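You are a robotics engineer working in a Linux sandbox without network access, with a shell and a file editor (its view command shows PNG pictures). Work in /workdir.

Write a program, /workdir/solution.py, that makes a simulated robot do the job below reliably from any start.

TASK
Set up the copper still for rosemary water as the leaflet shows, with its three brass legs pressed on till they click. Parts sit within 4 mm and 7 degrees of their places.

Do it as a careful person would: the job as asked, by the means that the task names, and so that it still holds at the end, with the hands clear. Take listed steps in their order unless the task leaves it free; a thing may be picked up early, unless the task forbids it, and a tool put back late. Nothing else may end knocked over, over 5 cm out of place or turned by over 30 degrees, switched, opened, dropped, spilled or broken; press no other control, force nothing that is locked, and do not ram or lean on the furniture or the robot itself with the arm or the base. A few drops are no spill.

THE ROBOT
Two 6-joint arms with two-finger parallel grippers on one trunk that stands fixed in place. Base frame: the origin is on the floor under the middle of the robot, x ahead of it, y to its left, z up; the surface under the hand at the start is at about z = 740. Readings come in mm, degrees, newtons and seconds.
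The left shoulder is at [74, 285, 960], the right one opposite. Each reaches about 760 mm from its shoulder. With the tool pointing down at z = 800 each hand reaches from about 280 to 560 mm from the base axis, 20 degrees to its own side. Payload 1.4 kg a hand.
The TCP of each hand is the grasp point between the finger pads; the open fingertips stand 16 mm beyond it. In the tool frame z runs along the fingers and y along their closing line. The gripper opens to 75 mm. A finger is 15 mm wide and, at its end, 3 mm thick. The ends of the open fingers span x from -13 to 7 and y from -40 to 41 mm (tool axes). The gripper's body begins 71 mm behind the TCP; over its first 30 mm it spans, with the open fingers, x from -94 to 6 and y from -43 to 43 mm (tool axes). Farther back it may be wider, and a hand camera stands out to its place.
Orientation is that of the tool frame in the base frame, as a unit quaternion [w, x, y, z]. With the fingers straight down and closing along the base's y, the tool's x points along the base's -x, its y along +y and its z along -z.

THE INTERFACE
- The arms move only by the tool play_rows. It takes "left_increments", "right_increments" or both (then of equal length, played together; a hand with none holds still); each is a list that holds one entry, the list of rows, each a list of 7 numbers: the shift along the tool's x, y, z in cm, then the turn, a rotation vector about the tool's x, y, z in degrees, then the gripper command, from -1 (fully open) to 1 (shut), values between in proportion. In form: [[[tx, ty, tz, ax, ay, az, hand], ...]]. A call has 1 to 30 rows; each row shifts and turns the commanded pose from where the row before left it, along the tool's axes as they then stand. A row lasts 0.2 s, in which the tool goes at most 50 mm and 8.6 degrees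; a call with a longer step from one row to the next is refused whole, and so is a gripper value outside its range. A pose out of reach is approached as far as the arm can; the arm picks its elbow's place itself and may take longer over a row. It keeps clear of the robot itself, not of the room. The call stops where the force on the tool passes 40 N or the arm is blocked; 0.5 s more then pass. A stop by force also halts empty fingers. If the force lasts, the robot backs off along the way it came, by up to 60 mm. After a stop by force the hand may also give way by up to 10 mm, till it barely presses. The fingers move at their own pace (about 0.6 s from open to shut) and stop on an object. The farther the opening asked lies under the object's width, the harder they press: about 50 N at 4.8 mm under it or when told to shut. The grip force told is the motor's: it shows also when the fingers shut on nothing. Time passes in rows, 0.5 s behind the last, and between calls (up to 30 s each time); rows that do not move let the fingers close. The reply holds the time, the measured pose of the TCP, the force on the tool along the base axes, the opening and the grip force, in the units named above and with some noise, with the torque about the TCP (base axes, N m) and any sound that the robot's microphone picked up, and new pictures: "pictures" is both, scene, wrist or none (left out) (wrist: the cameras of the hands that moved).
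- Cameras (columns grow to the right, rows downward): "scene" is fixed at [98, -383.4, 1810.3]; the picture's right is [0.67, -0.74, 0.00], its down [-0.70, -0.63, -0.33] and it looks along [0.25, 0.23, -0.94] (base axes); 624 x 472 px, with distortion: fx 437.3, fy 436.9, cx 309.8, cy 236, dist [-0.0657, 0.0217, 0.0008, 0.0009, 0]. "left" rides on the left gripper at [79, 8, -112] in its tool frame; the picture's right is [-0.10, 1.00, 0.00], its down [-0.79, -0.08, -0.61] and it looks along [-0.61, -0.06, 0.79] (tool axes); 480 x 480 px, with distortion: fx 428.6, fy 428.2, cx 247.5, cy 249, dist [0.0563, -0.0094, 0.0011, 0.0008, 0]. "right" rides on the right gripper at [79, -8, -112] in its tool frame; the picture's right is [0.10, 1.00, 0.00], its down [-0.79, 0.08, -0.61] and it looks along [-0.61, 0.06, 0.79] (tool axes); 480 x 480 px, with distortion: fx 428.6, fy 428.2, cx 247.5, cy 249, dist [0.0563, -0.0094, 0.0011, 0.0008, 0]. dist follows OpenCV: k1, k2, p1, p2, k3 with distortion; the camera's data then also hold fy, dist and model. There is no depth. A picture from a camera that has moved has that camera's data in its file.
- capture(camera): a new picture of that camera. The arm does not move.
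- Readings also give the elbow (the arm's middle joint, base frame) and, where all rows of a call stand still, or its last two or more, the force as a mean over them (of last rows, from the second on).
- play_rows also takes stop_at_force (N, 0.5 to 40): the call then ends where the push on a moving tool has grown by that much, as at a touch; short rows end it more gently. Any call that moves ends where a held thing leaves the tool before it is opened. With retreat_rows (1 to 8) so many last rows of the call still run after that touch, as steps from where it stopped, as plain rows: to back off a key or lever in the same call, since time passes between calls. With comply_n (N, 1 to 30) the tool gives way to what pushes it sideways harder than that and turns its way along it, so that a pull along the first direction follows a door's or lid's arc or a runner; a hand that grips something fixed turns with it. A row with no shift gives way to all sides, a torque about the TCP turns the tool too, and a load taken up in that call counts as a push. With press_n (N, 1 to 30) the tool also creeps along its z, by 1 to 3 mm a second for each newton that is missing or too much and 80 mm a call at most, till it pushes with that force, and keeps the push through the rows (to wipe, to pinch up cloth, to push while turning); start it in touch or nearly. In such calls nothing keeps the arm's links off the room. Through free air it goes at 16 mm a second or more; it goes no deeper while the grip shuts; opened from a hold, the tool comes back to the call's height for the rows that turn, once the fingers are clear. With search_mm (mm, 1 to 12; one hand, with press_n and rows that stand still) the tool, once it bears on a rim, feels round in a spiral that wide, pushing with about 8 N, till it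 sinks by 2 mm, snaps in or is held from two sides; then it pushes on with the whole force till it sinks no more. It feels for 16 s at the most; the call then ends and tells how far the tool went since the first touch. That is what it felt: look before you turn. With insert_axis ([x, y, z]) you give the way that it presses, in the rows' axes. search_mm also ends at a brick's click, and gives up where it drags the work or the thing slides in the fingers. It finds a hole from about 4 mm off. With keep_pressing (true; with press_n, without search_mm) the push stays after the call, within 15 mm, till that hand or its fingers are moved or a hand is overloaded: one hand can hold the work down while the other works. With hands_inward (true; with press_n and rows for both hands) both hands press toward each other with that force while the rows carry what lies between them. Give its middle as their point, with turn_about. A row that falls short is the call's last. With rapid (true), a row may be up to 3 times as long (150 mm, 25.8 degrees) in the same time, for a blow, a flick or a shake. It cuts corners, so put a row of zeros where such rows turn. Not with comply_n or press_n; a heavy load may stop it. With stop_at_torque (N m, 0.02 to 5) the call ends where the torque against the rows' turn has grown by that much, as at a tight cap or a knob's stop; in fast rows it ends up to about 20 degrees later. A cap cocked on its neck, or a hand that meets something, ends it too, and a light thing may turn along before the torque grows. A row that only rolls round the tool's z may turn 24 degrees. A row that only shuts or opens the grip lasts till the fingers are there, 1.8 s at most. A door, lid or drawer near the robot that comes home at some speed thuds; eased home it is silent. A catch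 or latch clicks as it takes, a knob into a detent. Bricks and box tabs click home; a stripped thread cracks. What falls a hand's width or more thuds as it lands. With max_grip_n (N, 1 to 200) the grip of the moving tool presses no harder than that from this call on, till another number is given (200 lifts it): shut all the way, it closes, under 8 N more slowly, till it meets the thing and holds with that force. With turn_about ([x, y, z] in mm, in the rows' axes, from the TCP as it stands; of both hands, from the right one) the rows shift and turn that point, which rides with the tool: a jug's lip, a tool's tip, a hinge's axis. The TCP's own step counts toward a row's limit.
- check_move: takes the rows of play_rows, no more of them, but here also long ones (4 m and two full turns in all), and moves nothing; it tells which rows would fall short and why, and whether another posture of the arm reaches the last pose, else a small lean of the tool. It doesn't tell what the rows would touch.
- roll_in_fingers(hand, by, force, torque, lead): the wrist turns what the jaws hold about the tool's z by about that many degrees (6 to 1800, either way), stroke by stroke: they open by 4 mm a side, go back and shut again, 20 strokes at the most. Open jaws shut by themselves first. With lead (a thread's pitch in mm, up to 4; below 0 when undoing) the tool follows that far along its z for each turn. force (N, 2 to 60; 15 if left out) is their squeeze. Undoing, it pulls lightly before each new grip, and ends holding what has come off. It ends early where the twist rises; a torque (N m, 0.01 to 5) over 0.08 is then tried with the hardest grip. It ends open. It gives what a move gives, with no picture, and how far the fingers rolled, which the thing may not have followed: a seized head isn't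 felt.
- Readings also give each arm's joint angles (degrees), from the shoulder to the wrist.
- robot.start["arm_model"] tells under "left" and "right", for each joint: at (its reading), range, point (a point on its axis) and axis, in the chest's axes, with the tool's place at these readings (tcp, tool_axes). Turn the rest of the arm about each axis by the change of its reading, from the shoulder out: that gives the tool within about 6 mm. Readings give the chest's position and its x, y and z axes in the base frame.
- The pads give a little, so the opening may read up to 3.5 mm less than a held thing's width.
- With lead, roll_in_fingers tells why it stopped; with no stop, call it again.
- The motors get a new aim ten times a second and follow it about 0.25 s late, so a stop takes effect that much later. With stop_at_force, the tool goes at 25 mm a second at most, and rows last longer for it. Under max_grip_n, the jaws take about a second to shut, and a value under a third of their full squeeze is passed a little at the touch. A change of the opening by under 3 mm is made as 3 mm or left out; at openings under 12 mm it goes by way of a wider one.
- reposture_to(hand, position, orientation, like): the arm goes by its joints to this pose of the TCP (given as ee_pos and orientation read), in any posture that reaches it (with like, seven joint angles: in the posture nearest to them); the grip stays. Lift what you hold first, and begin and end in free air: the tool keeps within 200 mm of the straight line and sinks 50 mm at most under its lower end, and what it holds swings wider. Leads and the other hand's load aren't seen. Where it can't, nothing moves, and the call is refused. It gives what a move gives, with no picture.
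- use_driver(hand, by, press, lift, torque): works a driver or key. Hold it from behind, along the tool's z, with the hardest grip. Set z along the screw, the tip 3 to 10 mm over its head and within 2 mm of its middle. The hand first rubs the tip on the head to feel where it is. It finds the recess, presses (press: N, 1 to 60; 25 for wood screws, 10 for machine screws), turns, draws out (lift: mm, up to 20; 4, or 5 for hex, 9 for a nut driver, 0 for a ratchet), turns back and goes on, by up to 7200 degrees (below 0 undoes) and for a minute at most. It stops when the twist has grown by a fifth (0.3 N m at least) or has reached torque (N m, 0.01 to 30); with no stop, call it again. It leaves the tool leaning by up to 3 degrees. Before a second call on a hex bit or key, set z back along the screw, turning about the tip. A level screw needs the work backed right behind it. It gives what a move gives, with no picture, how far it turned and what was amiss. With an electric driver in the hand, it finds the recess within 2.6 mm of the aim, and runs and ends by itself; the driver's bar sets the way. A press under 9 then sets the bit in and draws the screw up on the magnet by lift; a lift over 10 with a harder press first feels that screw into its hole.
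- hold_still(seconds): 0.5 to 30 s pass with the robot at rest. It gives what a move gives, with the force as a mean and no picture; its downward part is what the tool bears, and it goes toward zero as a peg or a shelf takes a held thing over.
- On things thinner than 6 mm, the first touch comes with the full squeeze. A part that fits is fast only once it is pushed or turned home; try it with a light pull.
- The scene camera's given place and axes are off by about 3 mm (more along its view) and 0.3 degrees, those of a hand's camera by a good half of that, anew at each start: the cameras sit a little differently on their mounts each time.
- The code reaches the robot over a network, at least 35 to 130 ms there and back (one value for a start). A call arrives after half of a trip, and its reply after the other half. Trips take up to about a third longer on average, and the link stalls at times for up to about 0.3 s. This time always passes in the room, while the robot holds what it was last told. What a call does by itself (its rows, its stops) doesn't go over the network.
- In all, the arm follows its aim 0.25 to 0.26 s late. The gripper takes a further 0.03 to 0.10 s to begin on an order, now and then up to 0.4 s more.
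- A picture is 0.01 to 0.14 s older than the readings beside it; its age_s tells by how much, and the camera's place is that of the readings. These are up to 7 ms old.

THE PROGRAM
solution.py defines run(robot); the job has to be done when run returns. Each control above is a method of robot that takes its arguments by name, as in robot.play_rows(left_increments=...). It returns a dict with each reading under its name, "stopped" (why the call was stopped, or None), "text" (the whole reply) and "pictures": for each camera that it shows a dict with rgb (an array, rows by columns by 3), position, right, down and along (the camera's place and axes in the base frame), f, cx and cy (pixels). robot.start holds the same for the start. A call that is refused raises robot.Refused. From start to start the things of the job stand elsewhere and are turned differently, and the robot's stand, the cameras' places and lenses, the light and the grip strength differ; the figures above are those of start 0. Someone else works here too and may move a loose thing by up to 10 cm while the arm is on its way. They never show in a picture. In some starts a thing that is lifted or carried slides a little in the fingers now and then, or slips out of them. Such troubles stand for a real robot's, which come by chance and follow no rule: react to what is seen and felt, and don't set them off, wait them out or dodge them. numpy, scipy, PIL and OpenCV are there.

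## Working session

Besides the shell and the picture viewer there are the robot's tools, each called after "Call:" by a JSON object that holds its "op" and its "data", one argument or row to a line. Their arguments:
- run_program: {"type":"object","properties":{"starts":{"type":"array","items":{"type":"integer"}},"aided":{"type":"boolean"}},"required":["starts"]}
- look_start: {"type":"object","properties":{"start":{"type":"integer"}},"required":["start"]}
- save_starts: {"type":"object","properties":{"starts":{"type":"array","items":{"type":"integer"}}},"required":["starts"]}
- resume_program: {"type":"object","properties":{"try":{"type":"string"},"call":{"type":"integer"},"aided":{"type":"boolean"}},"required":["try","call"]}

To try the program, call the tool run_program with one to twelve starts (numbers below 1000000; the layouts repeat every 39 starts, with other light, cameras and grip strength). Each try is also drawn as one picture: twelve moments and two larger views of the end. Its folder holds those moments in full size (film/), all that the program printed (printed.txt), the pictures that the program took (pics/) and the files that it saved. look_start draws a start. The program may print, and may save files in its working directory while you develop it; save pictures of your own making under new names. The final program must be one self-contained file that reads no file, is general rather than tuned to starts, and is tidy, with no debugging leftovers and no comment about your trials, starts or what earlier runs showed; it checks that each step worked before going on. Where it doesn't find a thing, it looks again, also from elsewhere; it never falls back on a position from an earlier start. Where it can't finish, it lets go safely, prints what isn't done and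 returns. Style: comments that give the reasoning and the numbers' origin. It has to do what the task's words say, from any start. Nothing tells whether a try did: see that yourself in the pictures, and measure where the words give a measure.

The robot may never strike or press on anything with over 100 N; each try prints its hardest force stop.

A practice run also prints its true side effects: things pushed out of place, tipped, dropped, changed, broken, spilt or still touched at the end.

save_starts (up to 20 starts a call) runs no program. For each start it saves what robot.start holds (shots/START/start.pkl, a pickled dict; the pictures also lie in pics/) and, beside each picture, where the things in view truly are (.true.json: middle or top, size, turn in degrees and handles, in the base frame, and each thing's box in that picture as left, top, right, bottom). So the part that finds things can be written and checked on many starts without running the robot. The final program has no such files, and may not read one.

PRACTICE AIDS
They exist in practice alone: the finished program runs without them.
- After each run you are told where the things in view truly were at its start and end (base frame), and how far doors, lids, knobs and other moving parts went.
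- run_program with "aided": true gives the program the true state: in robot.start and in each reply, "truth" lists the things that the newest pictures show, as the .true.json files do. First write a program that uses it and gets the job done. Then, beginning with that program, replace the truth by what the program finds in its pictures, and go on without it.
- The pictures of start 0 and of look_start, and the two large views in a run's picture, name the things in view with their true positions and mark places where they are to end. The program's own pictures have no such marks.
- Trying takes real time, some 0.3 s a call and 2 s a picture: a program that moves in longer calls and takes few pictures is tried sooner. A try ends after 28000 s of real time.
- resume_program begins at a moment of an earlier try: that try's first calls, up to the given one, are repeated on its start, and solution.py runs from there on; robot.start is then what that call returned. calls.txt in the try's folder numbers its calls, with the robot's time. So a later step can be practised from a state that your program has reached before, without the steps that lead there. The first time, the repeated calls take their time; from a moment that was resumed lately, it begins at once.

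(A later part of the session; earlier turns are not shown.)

```bash
cd /workdir && cat src/e_belief.py src/f_arm.py
```

```text
# ----------------------------------------------------------------------------------------------
# What is known: one Kalman filter over the errors of both arms, their cameras and all things.
# The readings are off by degrees, but by a few fixed causes, which sightings of the plinth reveal.
# ----------------------------------------------------------------------------------------------
class Belief:
    def __init__(self):
        self.cov, self.members = np.zeros((0, 0)), []

    def add(self, member, spread):
        self.members.append(member)
        self.cov = block_diag(self.cov, np.diag(np.square(spread)))
        return np.arange(len(self.cov) - len(spread), len(self.cov))

    def relation(self, seen, viewer, offset=np.eye(4)):
        """The matrix from all errors to the step of `seen` against `viewer`, and its covariance."""
        G = adjoint(inv(seen.pose @ offset)) @ (seen.jacobian() - viewer.jacobian())
        return G, G @ self.cov @ G.T + 1e-6 * np.eye(6)

    def learn(self, seen, viewer, found, information):
        """Take in that `seen` is now thought to be at `found` in the viewer's frame."""
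        G, S = self.relation(seen, viewer)
        PG = self.cov @ G.T
        for _ in range(3):      # repeated, since a first correction of degrees is not quite linear
            errors = PG @ np.linalg.solve(S, gap(inv(viewer.pose) @ seen.pose, found))
            for member in self.members:
                member.absorb(errors[member.slots])
        self.cov -= PG @ np.linalg.solve(np.eye(6) + information @ S, information) @ PG.T
        self.cov = (self.cov + self.cov.T) / 2


class Frame:
    """An uncertain pose that rides on a parent frame, or stands in the room (parent None)."""

    def __init__(self, belief, parent, local, spread):
        self.belief, self.parent, self.local = belief, parent, local
        self.slots = belief.add(self, spread)

    @property
    def pose(self):
        return self.local if self.parent is None else self.parent.pose @ self.local

    def jacobian(self):
        """The step of the room's frame that moves this one as each error does."""
        J = np.zeros((6, len(self.belief.cov))) if self.parent is None else self.parent.jacobian()
        J[:, self.slots] += adjoint(self.pose)
        return J

    def absorb(self, step):
        self.local = stepped(self.local, step)

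    def doubt(self, spread, at=np.eye(4)):
        """It may have moved by about this step, counted in the frame `at` that rides on it."""
        A = adjoint(at) * spread
        self.belief.cov[np.ix_(self.slots, self.slots)] += A @ A.T

    def reset(self, parent, local, spread, at=np.eye(4)):
        self.parent, self.local = parent, local
        self.belief.cov[self.slots], self.belief.cov[:, self.slots] = 0, 0
        self.doubt(spread, at)

    def attach(self, parent):
        """From now on ride on `parent`, staying where it is."""
        F = np.eye(len(self.belief.cov))
        F[self.slots] = self.belief.relation(self, parent)[0]
        self.belief.cov = F @ self.belief.cov @ F.T
        self.parent, self.local = parent, inv(parent.pose) @ self.pose


# ----------------------------------------------------------------------------------------------
# One arm: where it truly is, and how to get it somewhere in spite of its soft, sticky joints.
# ----------------------------------------------------------------------------------------------
class Trouble(Exception):
    """Something did not go as planned; the step looks again and tries anew."""


class Arm(Frame):
    """The frame is the tool's true pose. "Joints" are true angles, "motors" are as they are read."""
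    # A joint's true angle is its reading plus five terms; their usual sizes and spreads:
    ERRORS = np.array([[0, 0, 0, 0, 0, 0],                      # a fixed offset
                       [0, 0.05, 0.1, 0.4, 0.7, 0.5],           # sag for each N m of weight
                       [0.17, 0.03, 0, 0.02, 0.06, 0.04],       # play, trailing the last motion
                       [0, 0, 0, 0, 0, 0],                      # play, leaning with the weight
                       [0, 0, 0, 0, 0, 0]])                     # the rest, which drifts as it moves
    SPREADS = np.array([[2, 2, 2, 2, 2, 2], [0.001, 0.06, 0.1, 0.4, 0.6, 0.6], [0.07, 0.04, 0.04, 0.05, 0.07, 0.07],
                        [0.001, 0.001, 0.001, 0.1, 0.1, 0.1], [0.05, 0.04, 0.04, 0.08, 0.08, 0.08]])
    DRAG = np.array([0.25, 0.8, 0.6, 0.55, 0.55, 0.45])         # degrees that a sliding joint trails its aim
    OPEN = 75

    def __init__(self, robot, belief, side):
        self.robot, self.side, self.held, self.opening = robot, side, None, self.OPEN
        super().__init__(belief, Frame(belief, None, SHOULDER[side], [8, 8, 5, 1.5, 1.5, 1.5]), None,
                         self.SPREADS.ravel())
        self.errors, self.play, self.motors = self.ERRORS.copy(), np.zeros(6), None
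        self.lag, self.lag_cov = np.c_[np.zeros(6), self.DRAG], np.tile(np.diag([0.2, 0.2]) ** 2, (6, 1, 1))
        self.read(robot.start)
        data = robot.start["pictures"].get(side) or robot.capture(camera=side)["pictures"][side]
        axes = Rotation.from_matrix(np.array([data["right"], data["down"], data["along"]]).T).as_matrix()
        mount = inv(SHOULDER[side] @ forward(self.motors)[0]) @ pose(axes, data["position"])
        self.camera, self.lens = Frame(belief, self, mount, [1.5, 1.5, 1.5, 0.2, 0.2, 0.2]), Lens(data)
        self.relax()

    def terms(self, q, play):
        torque, ones = gravity_torques(q), np.ones_like(q)
        return np.stack([ones, torque, -play * ones, np.tanh(torque / 0.05), ones], -2)

    def absorb(self, step):
        self.errors += step.reshape(5, 6)
        self.joints = self.motors + np.sum(self.now * self.errors, 0)
        self.local = forward(self.joints)[0]

    def jacobian(self):
        J = self.parent.jacobian()
        J[:, self.slots] += np.tile(adjoint(self.parent.pose) @ twists(self.joints), 5) * self.now.ravel()
        return J

    def read(self, reply):
        """Joint angles and tool pose are both rounded; together they give the motors more finely."""
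        self.reply, get = reply, lambda name: np.array(reply[f"{self.side}_{name}"], float)
        q = np.delete(get("joint angles"), 2)
        q = q * [-1, 1, 1, 1, -1, -1] + [0, 0, 0, 0, 180, 0] if self.side == "left" else q
        T = inv(SHOULDER[self.side]) @ pose(Rotation.from_quat(np.roll(get("orientation"), -1)).as_matrix(),
                                            get("ee_pos"))
        J = adjoint(inv(T)) @ twists(q)
        q = q + np.linalg.solve(J.T @ J + 2 * np.eye(6), J.T @ gap(forward(q)[0], T))
        moved = q - (q if self.motors is None else self.motors)
        self.motors, self.width, self.force = q, float(get("gripper_width")), get("force")
        self.play = np.clip(self.play + moved / np.maximum(self.errors[2], 0.05), -1, 1)
        self.now = self.terms(q, self.play)
        kept, drift = np.exp(-norm(moved) / 25), self.slots[24:]
        self.belief.cov[drift] *= kept
        self.belief.cov[:, drift] *= kept
        self.belief.cov[drift, drift] += (1 - kept ** 2) * self.SPREADS[4] ** 2
        self.absorb(np.r_[np.zeros(24), (kept - 1) * self.errors[4]])

    def solve(self, T):
        return inverse(inv(self.parent.pose) @ T)

    def tool_at(self, q):
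        return self.parent.pose @ forward(q)[0]

    def slack(self, q):
        """Degrees left to the nearest joint's end."""
        q = q - (self.joints - self.motors)
        return np.nan_to_num(np.minimum(q - LOW, HIGH - q).min(-1), nan=-99)

    def relax(self):
        """Aim at where the arm is. Rows are steps from the aim, which is unknown at first and after a stop."""
        self.aim = forward(self.motors)[0]
        T = SHOULDER[self.side] @ self.aim
        try:
            self.read(self.robot.reposture_to(
                hand=self.side, position=T[:3, 3].tolist(), like=list(self.reply[f"{self.side}_joint angles"]),
                orientation=np.roll(Rotation.from_matrix(T[:3, :3]).as_quat(), 1).tolist()))
        except self.robot.Refused:
            pass

    def send(self, aims, **options):
        """Play a row for each aim of the motors (more, where a step would be too long). Gives what was said."""
        steps, said = [], ""
        for T in forward(np.clip(aims, LOW + 0.3, HIGH - 0.3))[0]:
            whole = gap(self.aim, T)
            parts = int(max(norm(whole[:3]) / 48, norm(whole[3:]) / 8.3)) + 1
            between = stepped(self.aim, whole * np.linspace(0, 1, parts + 1)[:, None])
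            steps.extend(gap(between[:-1], between[1:]))
            self.aim = T
        rows = np.c_[np.array(steps) * [0.1, 0.1, 0.1, 1, 1, 1], np.full(len(steps), 1 - 2 * self.opening / self.OPEN)]
        for first in range(0, len(rows), 30):
            self.read(self.robot.play_rows(**{f"{self.side}_increments": [rows[first:first + 30].tolist()]}, **options))
            said += self.reply["text"]
            if self.reply["stopped"]:
                why = self.reply["stopped"]
                self.relax()
                raise Trouble(f"the {self.side} arm stopped: {why}")
        return said

    def follow(self, path, free=True, **options):
        """Lead the joints along a path, a row for each entry.

        Each aim lies ahead of its joint by the lag that friction needs; a joint that is to stay gets
        an aim in the middle of its dead band. Moves through free air teach the lag."""
        steps = np.diff(path, axis=0, prepend=self.joints[None])
        moving, start = abs(steps).sum(0) > 0.06, self.motors
        sense = np.sign(steps + 1e-3 * steps.sum(0)) * moving
        aims = path - np.sum(self.terms(path, sense) * self.errors, -2)
        aims = np.where(moving, aims, start) + self.lag[:, 0] + sense * self.lag[:, 1]
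        said = self.send(aims, **options)
        h, slid = np.c_[np.ones(6), sense[-1]], (sense[-1] * (self.motors - start) > 0.25) & free
        self.lag_cov += np.diag([0.15, 0.08]) ** 2 * min(1, 0.03 + norm(self.motors - start) / 30)
        k = (self.lag_cov @ h[..., None])[..., 0]
        gain = k / (np.sum(k * h, 1) + 0.13 ** 2)[:, None] * slid[:, None]
        self.lag += gain * np.clip(aims[-1] - self.motors - np.sum(h * self.lag, 1), -0.7, 0.7)[:, None]
        self.lag_cov -= gain[:, :, None] * k[:, None, :]
        return said

    def swing_to(self, q, speed):
        """Straight in joint space at up to `speed` mm a row, easing in and out."""
        T = forward(np.linspace(self.joints, q, 9))[0]
        steps = norm(gap(T[:-1], T[1:]).reshape(8, 2, 3)).max(0) * 8
        t = np.linspace(0, 1, 3 + int(1.4 * max(steps[0] / speed, steps[1] / 7.5)))[1:, None]
        self.follow(self.joints + (q - self.joints) * (0.2 * t + 0.8 * t * t * (3 - 2 * t)))

    def line(self, T, speed):
        whole = gap(self.pose, T)
        shares = np.linspace(0, 1, 3 + int(max(norm(whole[:3]) / speed, norm(whole[3:]) / 4)))[1:, None]
        path = self.solve(stepped(self.pose, whole * shares))
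        if self.slack(path).min() < 0:
            raise Trouble(f"the {self.side} arm does not reach")
        return path

    def glide(self, T, speed=6, free=True):
        """Take the tool straight to T."""
        return self.follow(self.line(T, speed), free)

    def grip(self, opening, force=200):
        self.opening = opening
        self.send(inverse(self.aim)[None].repeat(2, 0), max_grip_n=force)

    def picture(self):
        reply = self.robot.capture(camera=self.side)
        self.read(reply)
        return Picture(reply["pictures"][self.side], self.camera.local, round(self.width))

    def body(self):
        """The arm as (shape, pose) pairs, for the other one to keep clear of and not to look through."""
        points = apply(self.parent.pose, forward(self.joints)[1])
        return [(hand_shape(round(self.width)), self.pose)] + [
            (LINKS[j - 1], pose(swing(Z, points[j + 1] - points[j]), points[j])) for j in (1, 2, 3)]


LINKS = [Shape(rod(-r * Z, (length + r) * Z, r, OTHER)) for length, r in ((264, 48), (252, 50), (74, 42))]
```

```bash
cd /workdir && cat src/g_cell.py exp/dev.py exp/devlib.py exp/e1.py
```

```text
# ----------------------------------------------------------------------------------------------
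# The cell: both arms and all things; looking at them and moving among them.
# ----------------------------------------------------------------------------------------------
class Thing(Frame):
    def __init__(self, belief, kind, T, spread):
        super().__init__(belief, None, T, spread)
        self.kind, self.shape, self.seat = kind, kind.shape, None

    @property
    def middle(self):
        return apply(self.pose, self.shape.centre)


class Cell:
    MARGIN = 25         # mm kept free on the way: the arm strays by up to 10 mm, things are known to 5

    def __init__(self, robot):
        self.belief, self.things, self.board = Belief(), [], None
        self.arms = [Arm(robot, self.belief, side) for side in ("left", "right")]
        self.random = np.random.default_rng(0)

    def other(self, arm):
        return self.arms[arm is self.arms[0]]

    def add(self, kind, T, spread):
        self.things.append(Thing(self.belief, kind, T, spread))
        return self.things[-1]

    def scene(self, arm=None, without=()):
        """(shape, pose) of all that is there, but for one arm and some things."""
        scene = [(t.shape, t.pose) for t in self.things if t not in without] + [(STAND, np.eye(4))]
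        if self.board:
            scene.append((TABLE_SHAPE, self.board.pose))
        return scene + [piece for a in self.arms if a is not arm for piece in a.body()]

    def obstacles(self, arm, without=()):
        return self.scene(arm, (arm.held, *without)) + ([(AROUND, self.board.pose)] if self.board else [])

    # ---- seeing ----
    def sight(self, arm, picture, thing):
        to_camera = inv(arm.camera.pose)
        others = [(shape, to_camera @ T) for shape, T in self.scene(arm, (thing,)) if shape is not STAND]
        return Sighting(picture, thing.shape, to_camera @ thing.pose, self.belief.relation(thing, arm.camera)[1], others)

    def accept(self, arm, thing, sighting):
        """Hundreds of edges would claim hundredths of a mm; the models and the light allow only this."""
        G, S = self.belief.relation(thing, arm.camera)
        sight = -sighting.pose[:3, 3] @ sighting.pose[:3, :3] - thing.shape.centre
        floor = block_diag(0.1 ** 2 * np.eye(3) + 0.002 ** 2 * np.outer(sight, sight),
                           (8 / thing.shape.radius) ** 2 * np.eye(3))
        A, H, prior = adjoint(pose(p=thing.shape.centre)), sighting.information, np.linalg.inv(S)
        damping = np.linalg.inv(np.eye(6) + H @ A @ floor @ A.T)
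        step = np.linalg.solve(damping @ H + prior, damping @ (H + prior) @ sighting.step)
        self.belief.learn(thing, arm.camera, stepped(sighting.guess, step), damping @ H)
        return step @ prior @ step

    # ---- keeping clear ----
    def balls(self, arm, q, opening, load=False):
        T, points, axes = forward(q)
        hand = hand_balls(round(opening))
        if load and arm.held:
            skin = apply(arm.held.local, arm.held.shape.skin)
            hand = np.r_[hand, np.c_[skin, np.full(len(skin), 2)]]
        links, radii = link_balls(points, axes)
        centres = np.concatenate([apply(T, hand[:, :3]), links], -2)
        return apply(arm.parent.pose, centres), np.r_[hand[:, 3], radii]

    def clearance(self, arm, q, scene, opening=None, load=False, reach=MARGIN):
        """The least gap (up to `reach`) between the arm and the scene, for each row of joint angles."""
        centres, radii = self.balls(arm, q, arm.width if opening is None else opening, load)
        gaps = np.full(len(q), float(reach))
        for group in (radii <= 12, (radii > 12) & (radii < 35), radii >= 35):
            free = distance_to(scene, centres[:, group], reach + radii[group].max()) - radii[group]
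            gaps = np.minimum(gaps, free.min(1))
        # The hand's plate and camera against the arm's own links, which it comes near to by design.
        hand, links = (radii > 12) & (radii < 30), slice(-10, -2)
        own = norm(centres[:, hand, None] - centres[:, None, links]) - radii[hand, None] - radii[links]
        return np.minimum(gaps, 3 * own.min((1, 2)))

    def route(self, arm, goal):
        """Joint angles to pass on a clear way to `goal`, the shortest through a random road map."""
        scene, ends = self.obstacles(arm), np.array([arm.joints, goal])
        marks = np.array([[0, 0, 0], [80, 0, -110], [-44, 0, -240]])        # fingers, camera, wrist
        tight = self.clearance(arm, ends, scene, load=True) - 1.5
        end_marks = apply(arm.tool_at(ends), marks)

        def clear(q):
            # Close to either end the way may be as tight as that end is.
            away = norm(apply(arm.tool_at(q), marks)[:, None] - end_marks).max(-1)
            needed = np.minimum((tight + 0.2 * away).min(1), self.MARGIN - 1)
            return self.clearance(arm, q, scene, load=True) >= needed

        def length(a, b):
            return norm((a - b) * [7, 7, 5, 4, 3, 2])       # about mm for each degree

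        for count in (0, 60, 250):
            share = self.random.choice([0, 0, 0.25, 0.5, 0.75, 1, 1], (count, 1))
            size = self.random.uniform(0.15, 1.3, (count, 1))
            change = size * self.random.normal([0, -28, 5, 0, 0, 0], [12, 14, 22, 16, 8, 10], (count, 6))
            change[:, 3] -= change[:, 1] + change[:, 2]         # the tool keeps about its pitch
            nodes = np.clip(ends[0] + share * (goal - ends[0]) + change, LOW + 8, HIGH - 8)
            nodes = np.r_[ends, nodes[clear(nodes)]] if count else ends
            costs, checked = length(nodes[:, None], nodes) + 60, set()
            for _ in range(1 + count):
                before, way = dijkstra(costs, indices=0, return_predecessors=True)[1], [1]
                while way[0] > 0:
                    way.insert(0, before[way[0]])
                if way[0] < 0:
                    break
                for a, b in set(zip(way, way[1:])) - checked:
                    if not clear(np.linspace(nodes[a], nodes[b], 4 + int(length(nodes[a], nodes[b]) / 14))[1:-1]).all():
                        costs[a, b] = costs[b, a] = 0
                        break
                    checked.add((a, b))
                else:
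                    return nodes[way[1:]]
        raise Trouble(f"no clear way for the {arm.side} arm")

    def travel(self, arm, goal):
        for q in self.route(arm, goal):
            arm.swing_to(q, 32 if arm.held else 45)

    def park(self, arm):
        """Folded back over its own side of the platform, out of the other arm's way."""
        goal = np.array([15.0 if arm.side == "left" else -15.0, -15, 95, 70, 90, 0])
        if abs(arm.joints - goal).max() > 3:
            self.travel(arm, goal)

    def viewpoint(self, arm, target, distances, elevations, wish=lambda sight: 0, without=(), spins=(0,)):
        """Joint angles from which the camera sees `target` in the half that the fingers leave free.

        `wish` gives a cost for each direction from the target to the camera."""
        azimuth, elevation, distance, spin = grid(np.arange(0, 360, 12), elevations, distances, spins)
        sight = direction(azimuth, elevation)
        ray = arm.camera.local[:3, :3] @ arm.lens.rays(arm.lens.size * [0.5, 0.27])
        level = pose(about(Z, azimuth + 180) @ about(Y, elevation - 90) @ DOWN @ about(Z, spin) @ swing(ray, Z),
                     target + distance[:, None] * sight)
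        q = arm.solve(level @ pose(p=-arm.camera.local[:3, 3]))
        cost = wish(sight) + distance / 100 + norm(q - arm.joints) / 200 + np.maximum(12 - arm.slack(q), 0) / 6
        blocked = trace([(shape, shifted(T, -target)) for shape, T in self.scene(arm, without)], sight)[0] < distance
        order = [i for i in np.argsort(cost + 5 * blocked) if arm.slack(q[i]) > 4]
        scene = self.obstacles(arm)
        for first in range(0, len(order), 40):
            some = order[first:first + 40]
            for i in np.array(some)[self.clearance(arm, q[some], scene, load=True) > self.MARGIN - 5]:
                yield q[i]

    def visit(self, arm, choices):
        """Go to the first of these joint angles that there is a way to."""
        for q in itertools.islice(choices, 4):
            try:
                way = self.route(arm, q)
            except Trouble:
                continue
            for via in way:
                arm.swing_to(via, 32 if arm.held else 45)
            return True
        return False
import pickle,sys,json,glob,time,os
for f in sorted(glob.glob('/workdir/src/*.py')): exec(compile(open(f).read(),f,'exec'))
np.set_printoptions(precision=2,suppress=True,linewidth=200)
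exec(open('/workdir/exp/devlib.py').read())
import pickle,time,sys
np.set_printoptions(precision=2,suppress=True,linewidth=200)
def reading(r,h): return pose(Rotation.from_quat(r[h+'_orientation'],scalar_first=True).as_matrix(),r[h+'_ee_pos'])
def draw(pic,sights,scale=2,gain=1.0):
    im=cv2.resize((255*np.clip(pic.rgb*gain*np.where(pic.free,1,0.6)[...,None]/255,0,1)**0.8).astype(np.uint8)[:,:,::-1],None,fx=scale,fy=scale,interpolation=cv2.INTER_CUBIC)
    for F in sights:
        if F is None or not len(F.outline): continue
        uv=pic.project(apply(F.pose,F.outline.local))
        for u,w in zip(uv,getattr(F,'found',np.zeros(len(uv))) if F.quality else np.zeros(len(uv))):
            cv2.circle(im,tuple(int(v) for v in ((u+0.5)*scale-0.5)*16),int(16*0.7),(0,255,0) if w>0.3 else (255,0,255),-1,cv2.LINE_AA,4)
    return np.ascontiguousarray(im[::-1,::-1])
def montage(ims,cols,path='/workdir/v/o.png'):
    ims=list(ims)
    while len(ims)%cols: ims.append(ims[0]*0)
    cv2.imwrite(path,np.vstack([np.hstack(ims[i:i+cols]) for i in range(0,len(ims),cols)]))
NAMES={'still plinth':'plinth','copper boiler':'boiler','red seal':'seal','copper column':'column','herb basket':'herb basket','copper dome':'dome','blue bottle':'bottle','drip cone':'drip cone','cooler cradle':'cradle','copper cooler':'cooler','copper coil':'coil','arched pipe':'pipe','dial thermometer':'thermometer','brass leg':'leg','still kit board':'board'}
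KINDS={k.name:k for k in list(globals().values()) if isinstance(k,Kind)}
class Replay:
    """a robot that gives back logged replies"""
    class Refused(Exception): pass
    def __init__(s,start): s.start=start;s.next=start
    def reposture_to(s,**k): return s.next
    def capture(s,**k): return s.next
exec(open('/workdir/exp/dev.py').read())
for run in sys.argv[1:]:
    L=pickle.load(open(run+'/log.pkl','rb'));s=run.split('start')[1]
    st=pickle.load(open(f'shots/{s}/start.pkl','rb'));R=Replay(st);C=Cell(R)
    pl=[t for l in L for t in l['r'].get('truth',[]) if t['name']=='still plinth'][0]['centre']
    P=C.add(PLINTH,pose(about(Z,-90),[pl[0],pl[1],748]),[.1,.1,.2,.05,.05,.05])
    C.board=C.add(BOARD,on(pl[0]-35,pl[1],740),[1,1,.2,.05,.05,.05])
    ims=[]
    for l in L:
        for a in C.arms: a.read(l['r'])
        a=C.arms[l['h']=='right']
        if l['h'] not in l['r']['pictures']: continue
        R.next=l['r'];t=time.time();pic=a.picture();t1=time.time();S=C.sight(a,pic,P);t2=time.time()
        if S.quality>0.3: chi=C.accept(a,P,S)
        print(l['h'],l['tag'],'q %.2f n %d chi %.1f'%(S.quality,len(S.outline),chi),S.step,'%.2f %.2f %.2f'%(t1-t,t2-t1,time.time()-t2),a.play[0].round(1))
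        ims.append(draw(pic,[S],1))
    for a in C.arms: print(a.errors,gap(SHOULDER[a.side],a.parent.pose),a.camera.local[:3,3])
montage(ims[:12],4)
```

View /workdir/v/l.png

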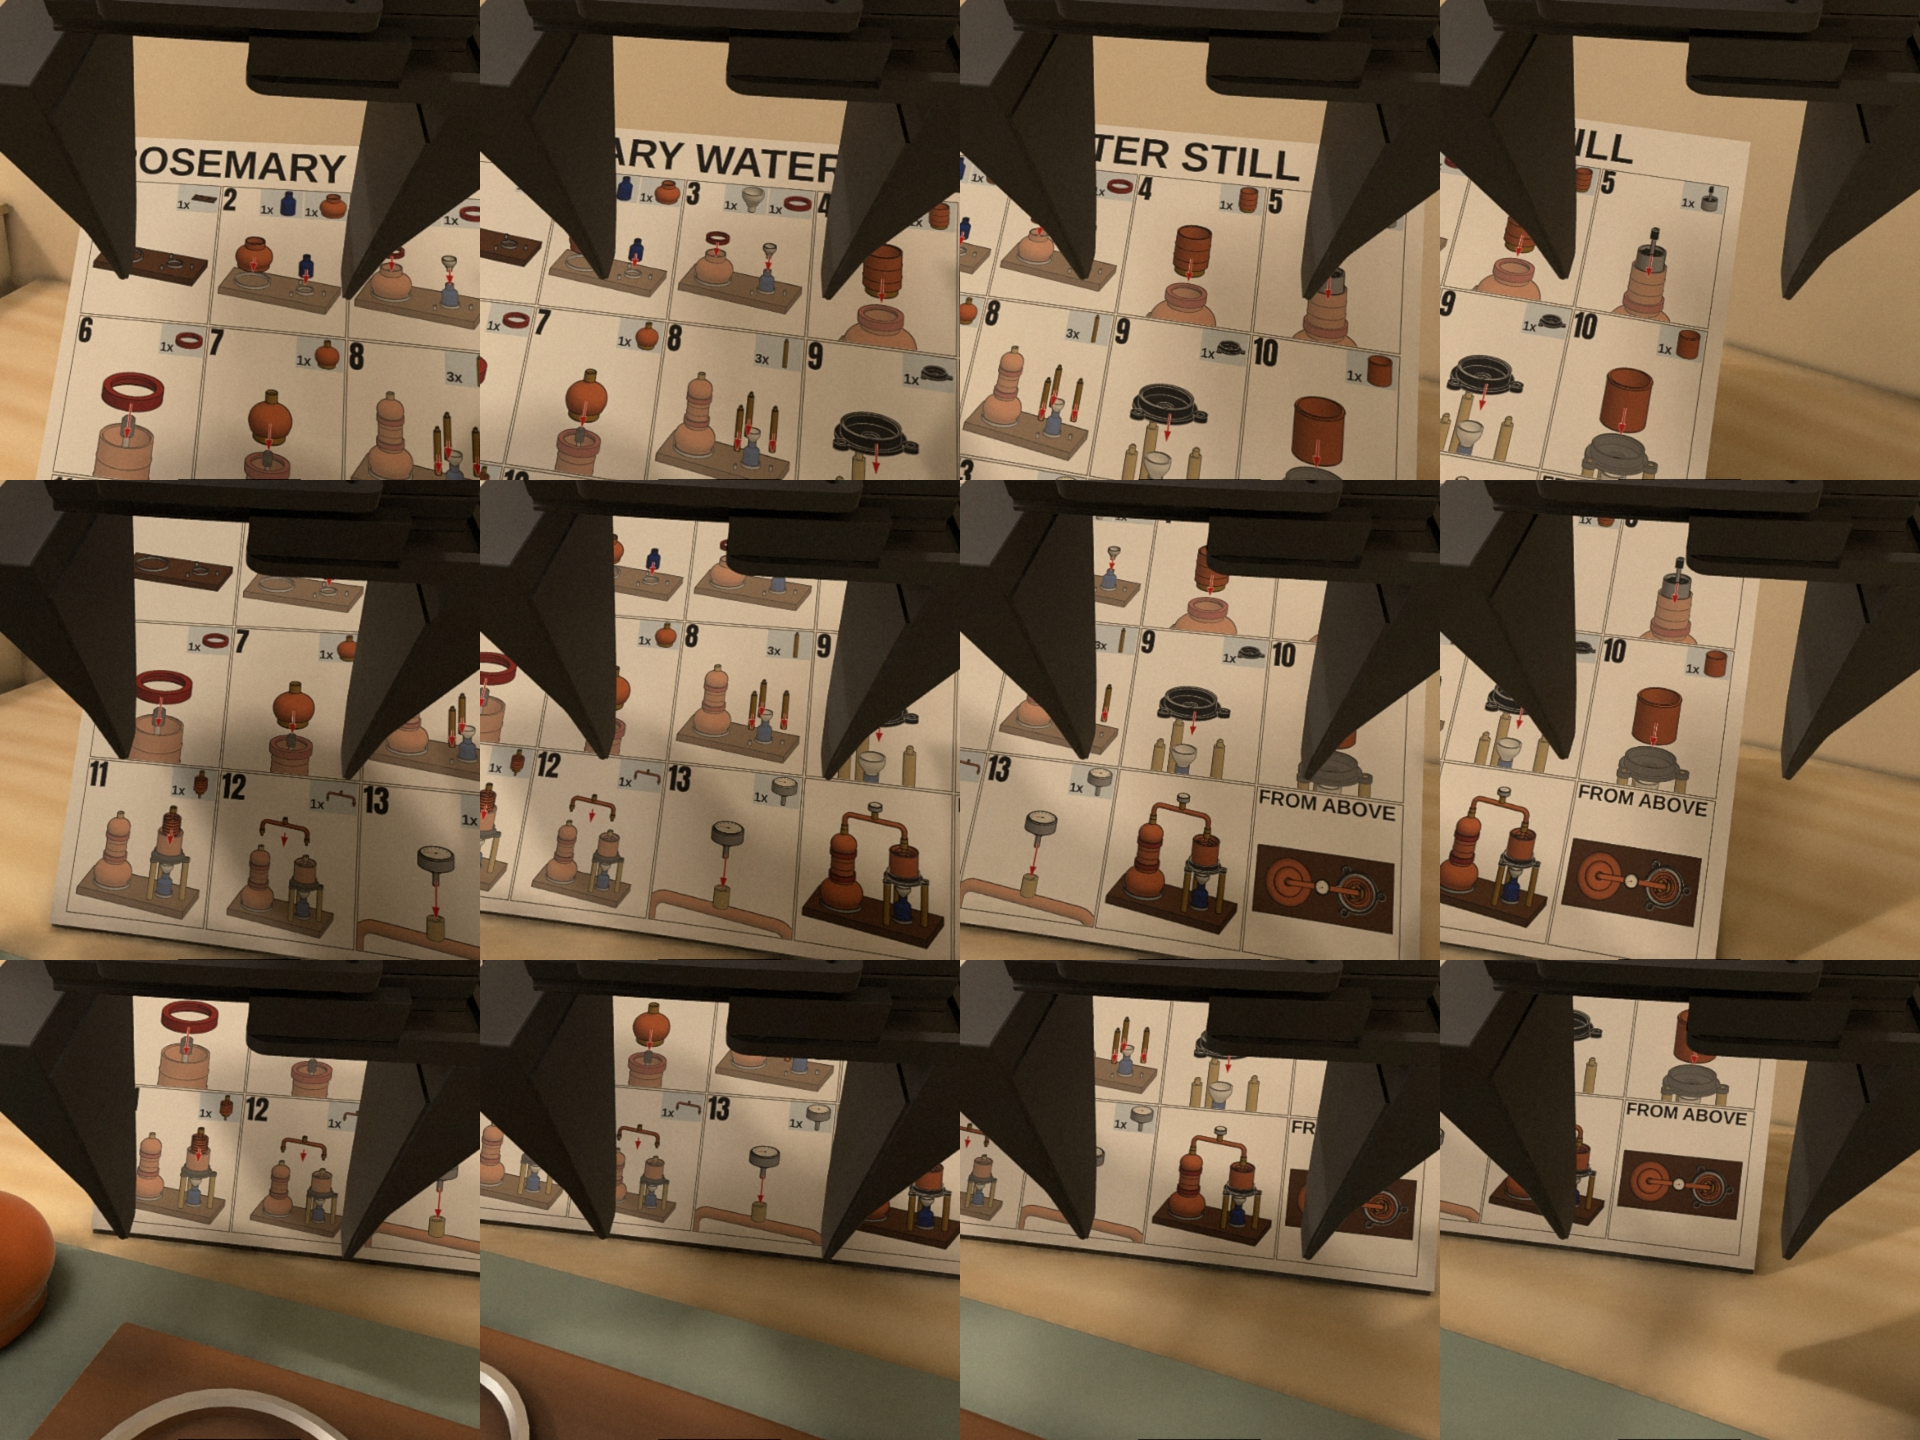

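```bash
cd /workdir && ls v runs && ls runs/004_start15 runs/004_start15/pics | head -60 && cat solution.py | head -60 && cat exp/lib.py
```

```text
runs:
003_start0
004_start15
005_start15
006_start15
006_start22
007_start15
008_start0
008_start15
008_start22
008_start6
009_start0
009_start15
009_start22
009_start6
010_start15
010_start22

v:
l.png
m0.png
m1.png
m2.png
m3.png
o.png
p0.png
p1.png
p2.png
p3.png
runs/004_start15:
calls.txt
film
film.png
pics
printed.txt
solution.py

runs/004_start15/pics:
000_left.json
000_left.png
000_right.json
000_right.png
000_scene.json
000_scene.png
002_right.json
002_right.png
002_scene.json
002_scene.png
004_right.json
004_right.png
005_right.json
005_right.png
007_right.json
007_right.png
010_left.json
010_left.png
012_left.json
012_left.png
013_left.json
013_left.png
018_left.json
018_left.png
019_left.json
019_left.png
021_left.json
021_left.png
026_left.json
026_left.png
027_left.json
027_left.png
028_left.json
028_left.png
033_left.json
033_left.png
035_left.json
035_left.png
036_left.json
036_left.png
041_left.json
041_left.png
042_left.json
042_left.png
043_left.json
043_left.png
048_left.json
048_left.png
050_left.json
050_left.png
051_left.json
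import numpy as np
import cv2
from scipy.spatial import cKDTree
from scipy.spatial.transform import Rotation

# ----------------------------------------------------------------------------------------------
# Poses are 4x4 matrices (mm), angles are degrees.
# ----------------------------------------------------------------------------------------------
X, Y, Z = np.eye(3)
RAD = np.pi / 180
DOWN = np.diag([-1.0, 1, -1])       # the tool with its fingers down, closing along the base's y


def rot(vector):
    return Rotation.from_rotvec(vector, degrees=True).as_matrix()


def rotvec(matrix):
    return Rotation.from_matrix(matrix).as_rotvec(degrees=True)


def pose(R=np.eye(3), p=(0, 0, 0)):
    R, p = np.asarray(R, float), np.asarray(p, float)
    T = np.zeros(np.broadcast_shapes(R.shape[:-2], p.shape[:-1]) + (4, 4))
    T[..., :3, :3], T[..., :3, 3], T[..., 3, 3] = R, p, 1
    return T


def inv(T):
    R = np.swapaxes(T[..., :3, :3], -1, -2)
    return pose(R, -(R @ T[..., :3, 3:])[..., 0])


def apply(T, points):
    return np.asarray(points, float) @ np.swapaxes(T[..., :3, :3], -1, -2) + (
        T[:3, 3] if T.ndim == 2 else T[..., None, :3, 3])


def shifted(T, by):
    return pose(T[..., :3, :3], T[..., :3, 3] + by)


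def nudged(T, step):
    """T shifted by step[:3] and turned about its own origin by step[3:], in the outer axes."""
    return pose(rot(step[3:]) @ T[:3, :3], T[:3, 3] + step[:3])


def gap(A, B):
    """The step that takes A to B."""
    return np.r_[B[:3, 3] - A[:3, 3], rotvec(B[:3, :3] @ A[:3, :3].T)]


def norm(v):
    return np.linalg.norm(v, axis=-1)


def unit(v):
    return v / np.maximum(norm(v), 1e-9)[..., None]


import pickle,sys,json,glob,time
for f in ('old/src0/a_kin.py','old/src0/b_shape.py','old/src0/d_pic.py','exp/t_fit.py','exp/t_models.py'): exec(open('/workdir/'+f).read())
np.set_printoptions(precision=2,suppress=True,linewidth=200)
def campose(c):
    u,_,v=np.linalg.svd(np.array([c['right'],c['down'],c['along']],float).T);return pose(u@v,c['position'])
def reading(r,h): return pose(Rotation.from_quat(r[h+'_orientation'],scalar_first=True).as_matrix(),r[h+'_ee_pos'])
def crude_free(h):
    def f(pic):
        m=np.zeros((480,480),np.uint8)
        P=[[(0,0),(480,0),(480,170),(350,305),(335,305),(330,230),(335,105),(232,100),(232,40),(138,40),(138,250),(128,288),(112,288),(0,160)]]
        cv2.fillPoly(m,np.array(P),1);m=m[::-1,::-1]
        if h=='left': m=m[:,::-1]
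        m=np.ascontiguousarray(m)
        return cv2.dilate(m,np.ones((17,17)))==0,cv2.erode(m,np.ones((31,31)))>0
    return f
def draw(pic,fits,scale=2,gain=1.3):
    im=cv2.resize(np.clip(pic.rgb*gain*np.where(pic.free,1,0.6)[...,None],0,255).astype(np.uint8)[:,:,::-1],None,fx=scale,fy=scale,interpolation=cv2.INTER_CUBIC)
    for F in fits:
        if F is None: continue
        uv=pic.project(apply(F.T,F.o.local))
        for u,w in zip(uv,F.w):
            cv2.circle(im,tuple(int(v) for v in ((u+0.5)*scale-0.5)*16),int(16*0.8),(0,255,0) if w>0.25 else (255,0,255),-1,cv2.LINE_AA,4)
    return im[::-1,::-1]
def shape_ba(model,P,views,fixed=(),iters=4,prior=2.0,verbose=True):
    """views: dicts pic,T0,S,others(list or fn of T),T"""
    P=dict(P);keys=[k for k in P if k not in fixed];P0=dict(P)
    for it in range(iters):
        sh=model(P);pert=[]
        for k in keys:
            for eps in (1e-4,-1e-4):
                s2=model({**P,k:P[k]+eps})
                if len(s2.points)==len(sh.points) and len(s2.limb_strip)==len(sh.limb_strip): break
            else: s2=None
            pert.append((s2,eps))
        A=np.eye(len(keys))/prior**2;b=np.array([P0[k]-P[k] for k in keys])/prior**2;qs=[];rs=[]
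        for v in views:
            F=fit_pose(v['pic'],sh,v['T0'],v['S'],v['others'],search=v.get('T') is None,start=v.get('T'))
            v['F']=F
            if F is None: continue
            v['T']=F.T;qs.append(F.quality)
            if F.quality<0.3: continue
            eye=-F.T1[:3,3]@F.T1[:3,:3];base=sh.edges(eye)[0][F.o.source]
            G=np.array([np.sum(F.J[:,:3]*(((s2.edges(eye)[0][F.o.source]-base)/eps)@F.T1[:3,:3].T),1) if s2 is not None else np.zeros(len(base)) for s2,eps in pert]).T
            W=F.w/0.7**2/2;Si=np.linalg.inv(v['S']+np.eye(6)*1e-6)
            Hp=F.J.T@(W[:,None]*F.J)+Si;Hx=G.T@(W[:,None]*F.J)
            A+=G.T@(W[:,None]*G)-Hx@np.linalg.solve(Hp,Hx.T);b+=G.T@(W*F.res)
            rs.append(np.sqrt(np.average(F.res**2,weights=F.w)))
        d=np.linalg.solve(A,b);sd=np.sqrt(np.diag(np.linalg.inv(A)))
        for k,x in zip(keys,d): P[k]+=float(np.clip(1.4*x,-1.5,1.5))
        if verbose: print(it,'q',np.round([np.mean(qs),np.min(qs)],2),'rms',np.round(np.mean(rs),2),'maxstep',abs(d).max().round(2))
    print('dict('+','.join(f'{k}={P[k]:.1f}' for k in P)+')'); print('weak:',[k for k,s in zip(keys,sd) if s>0.3])
    return P
```

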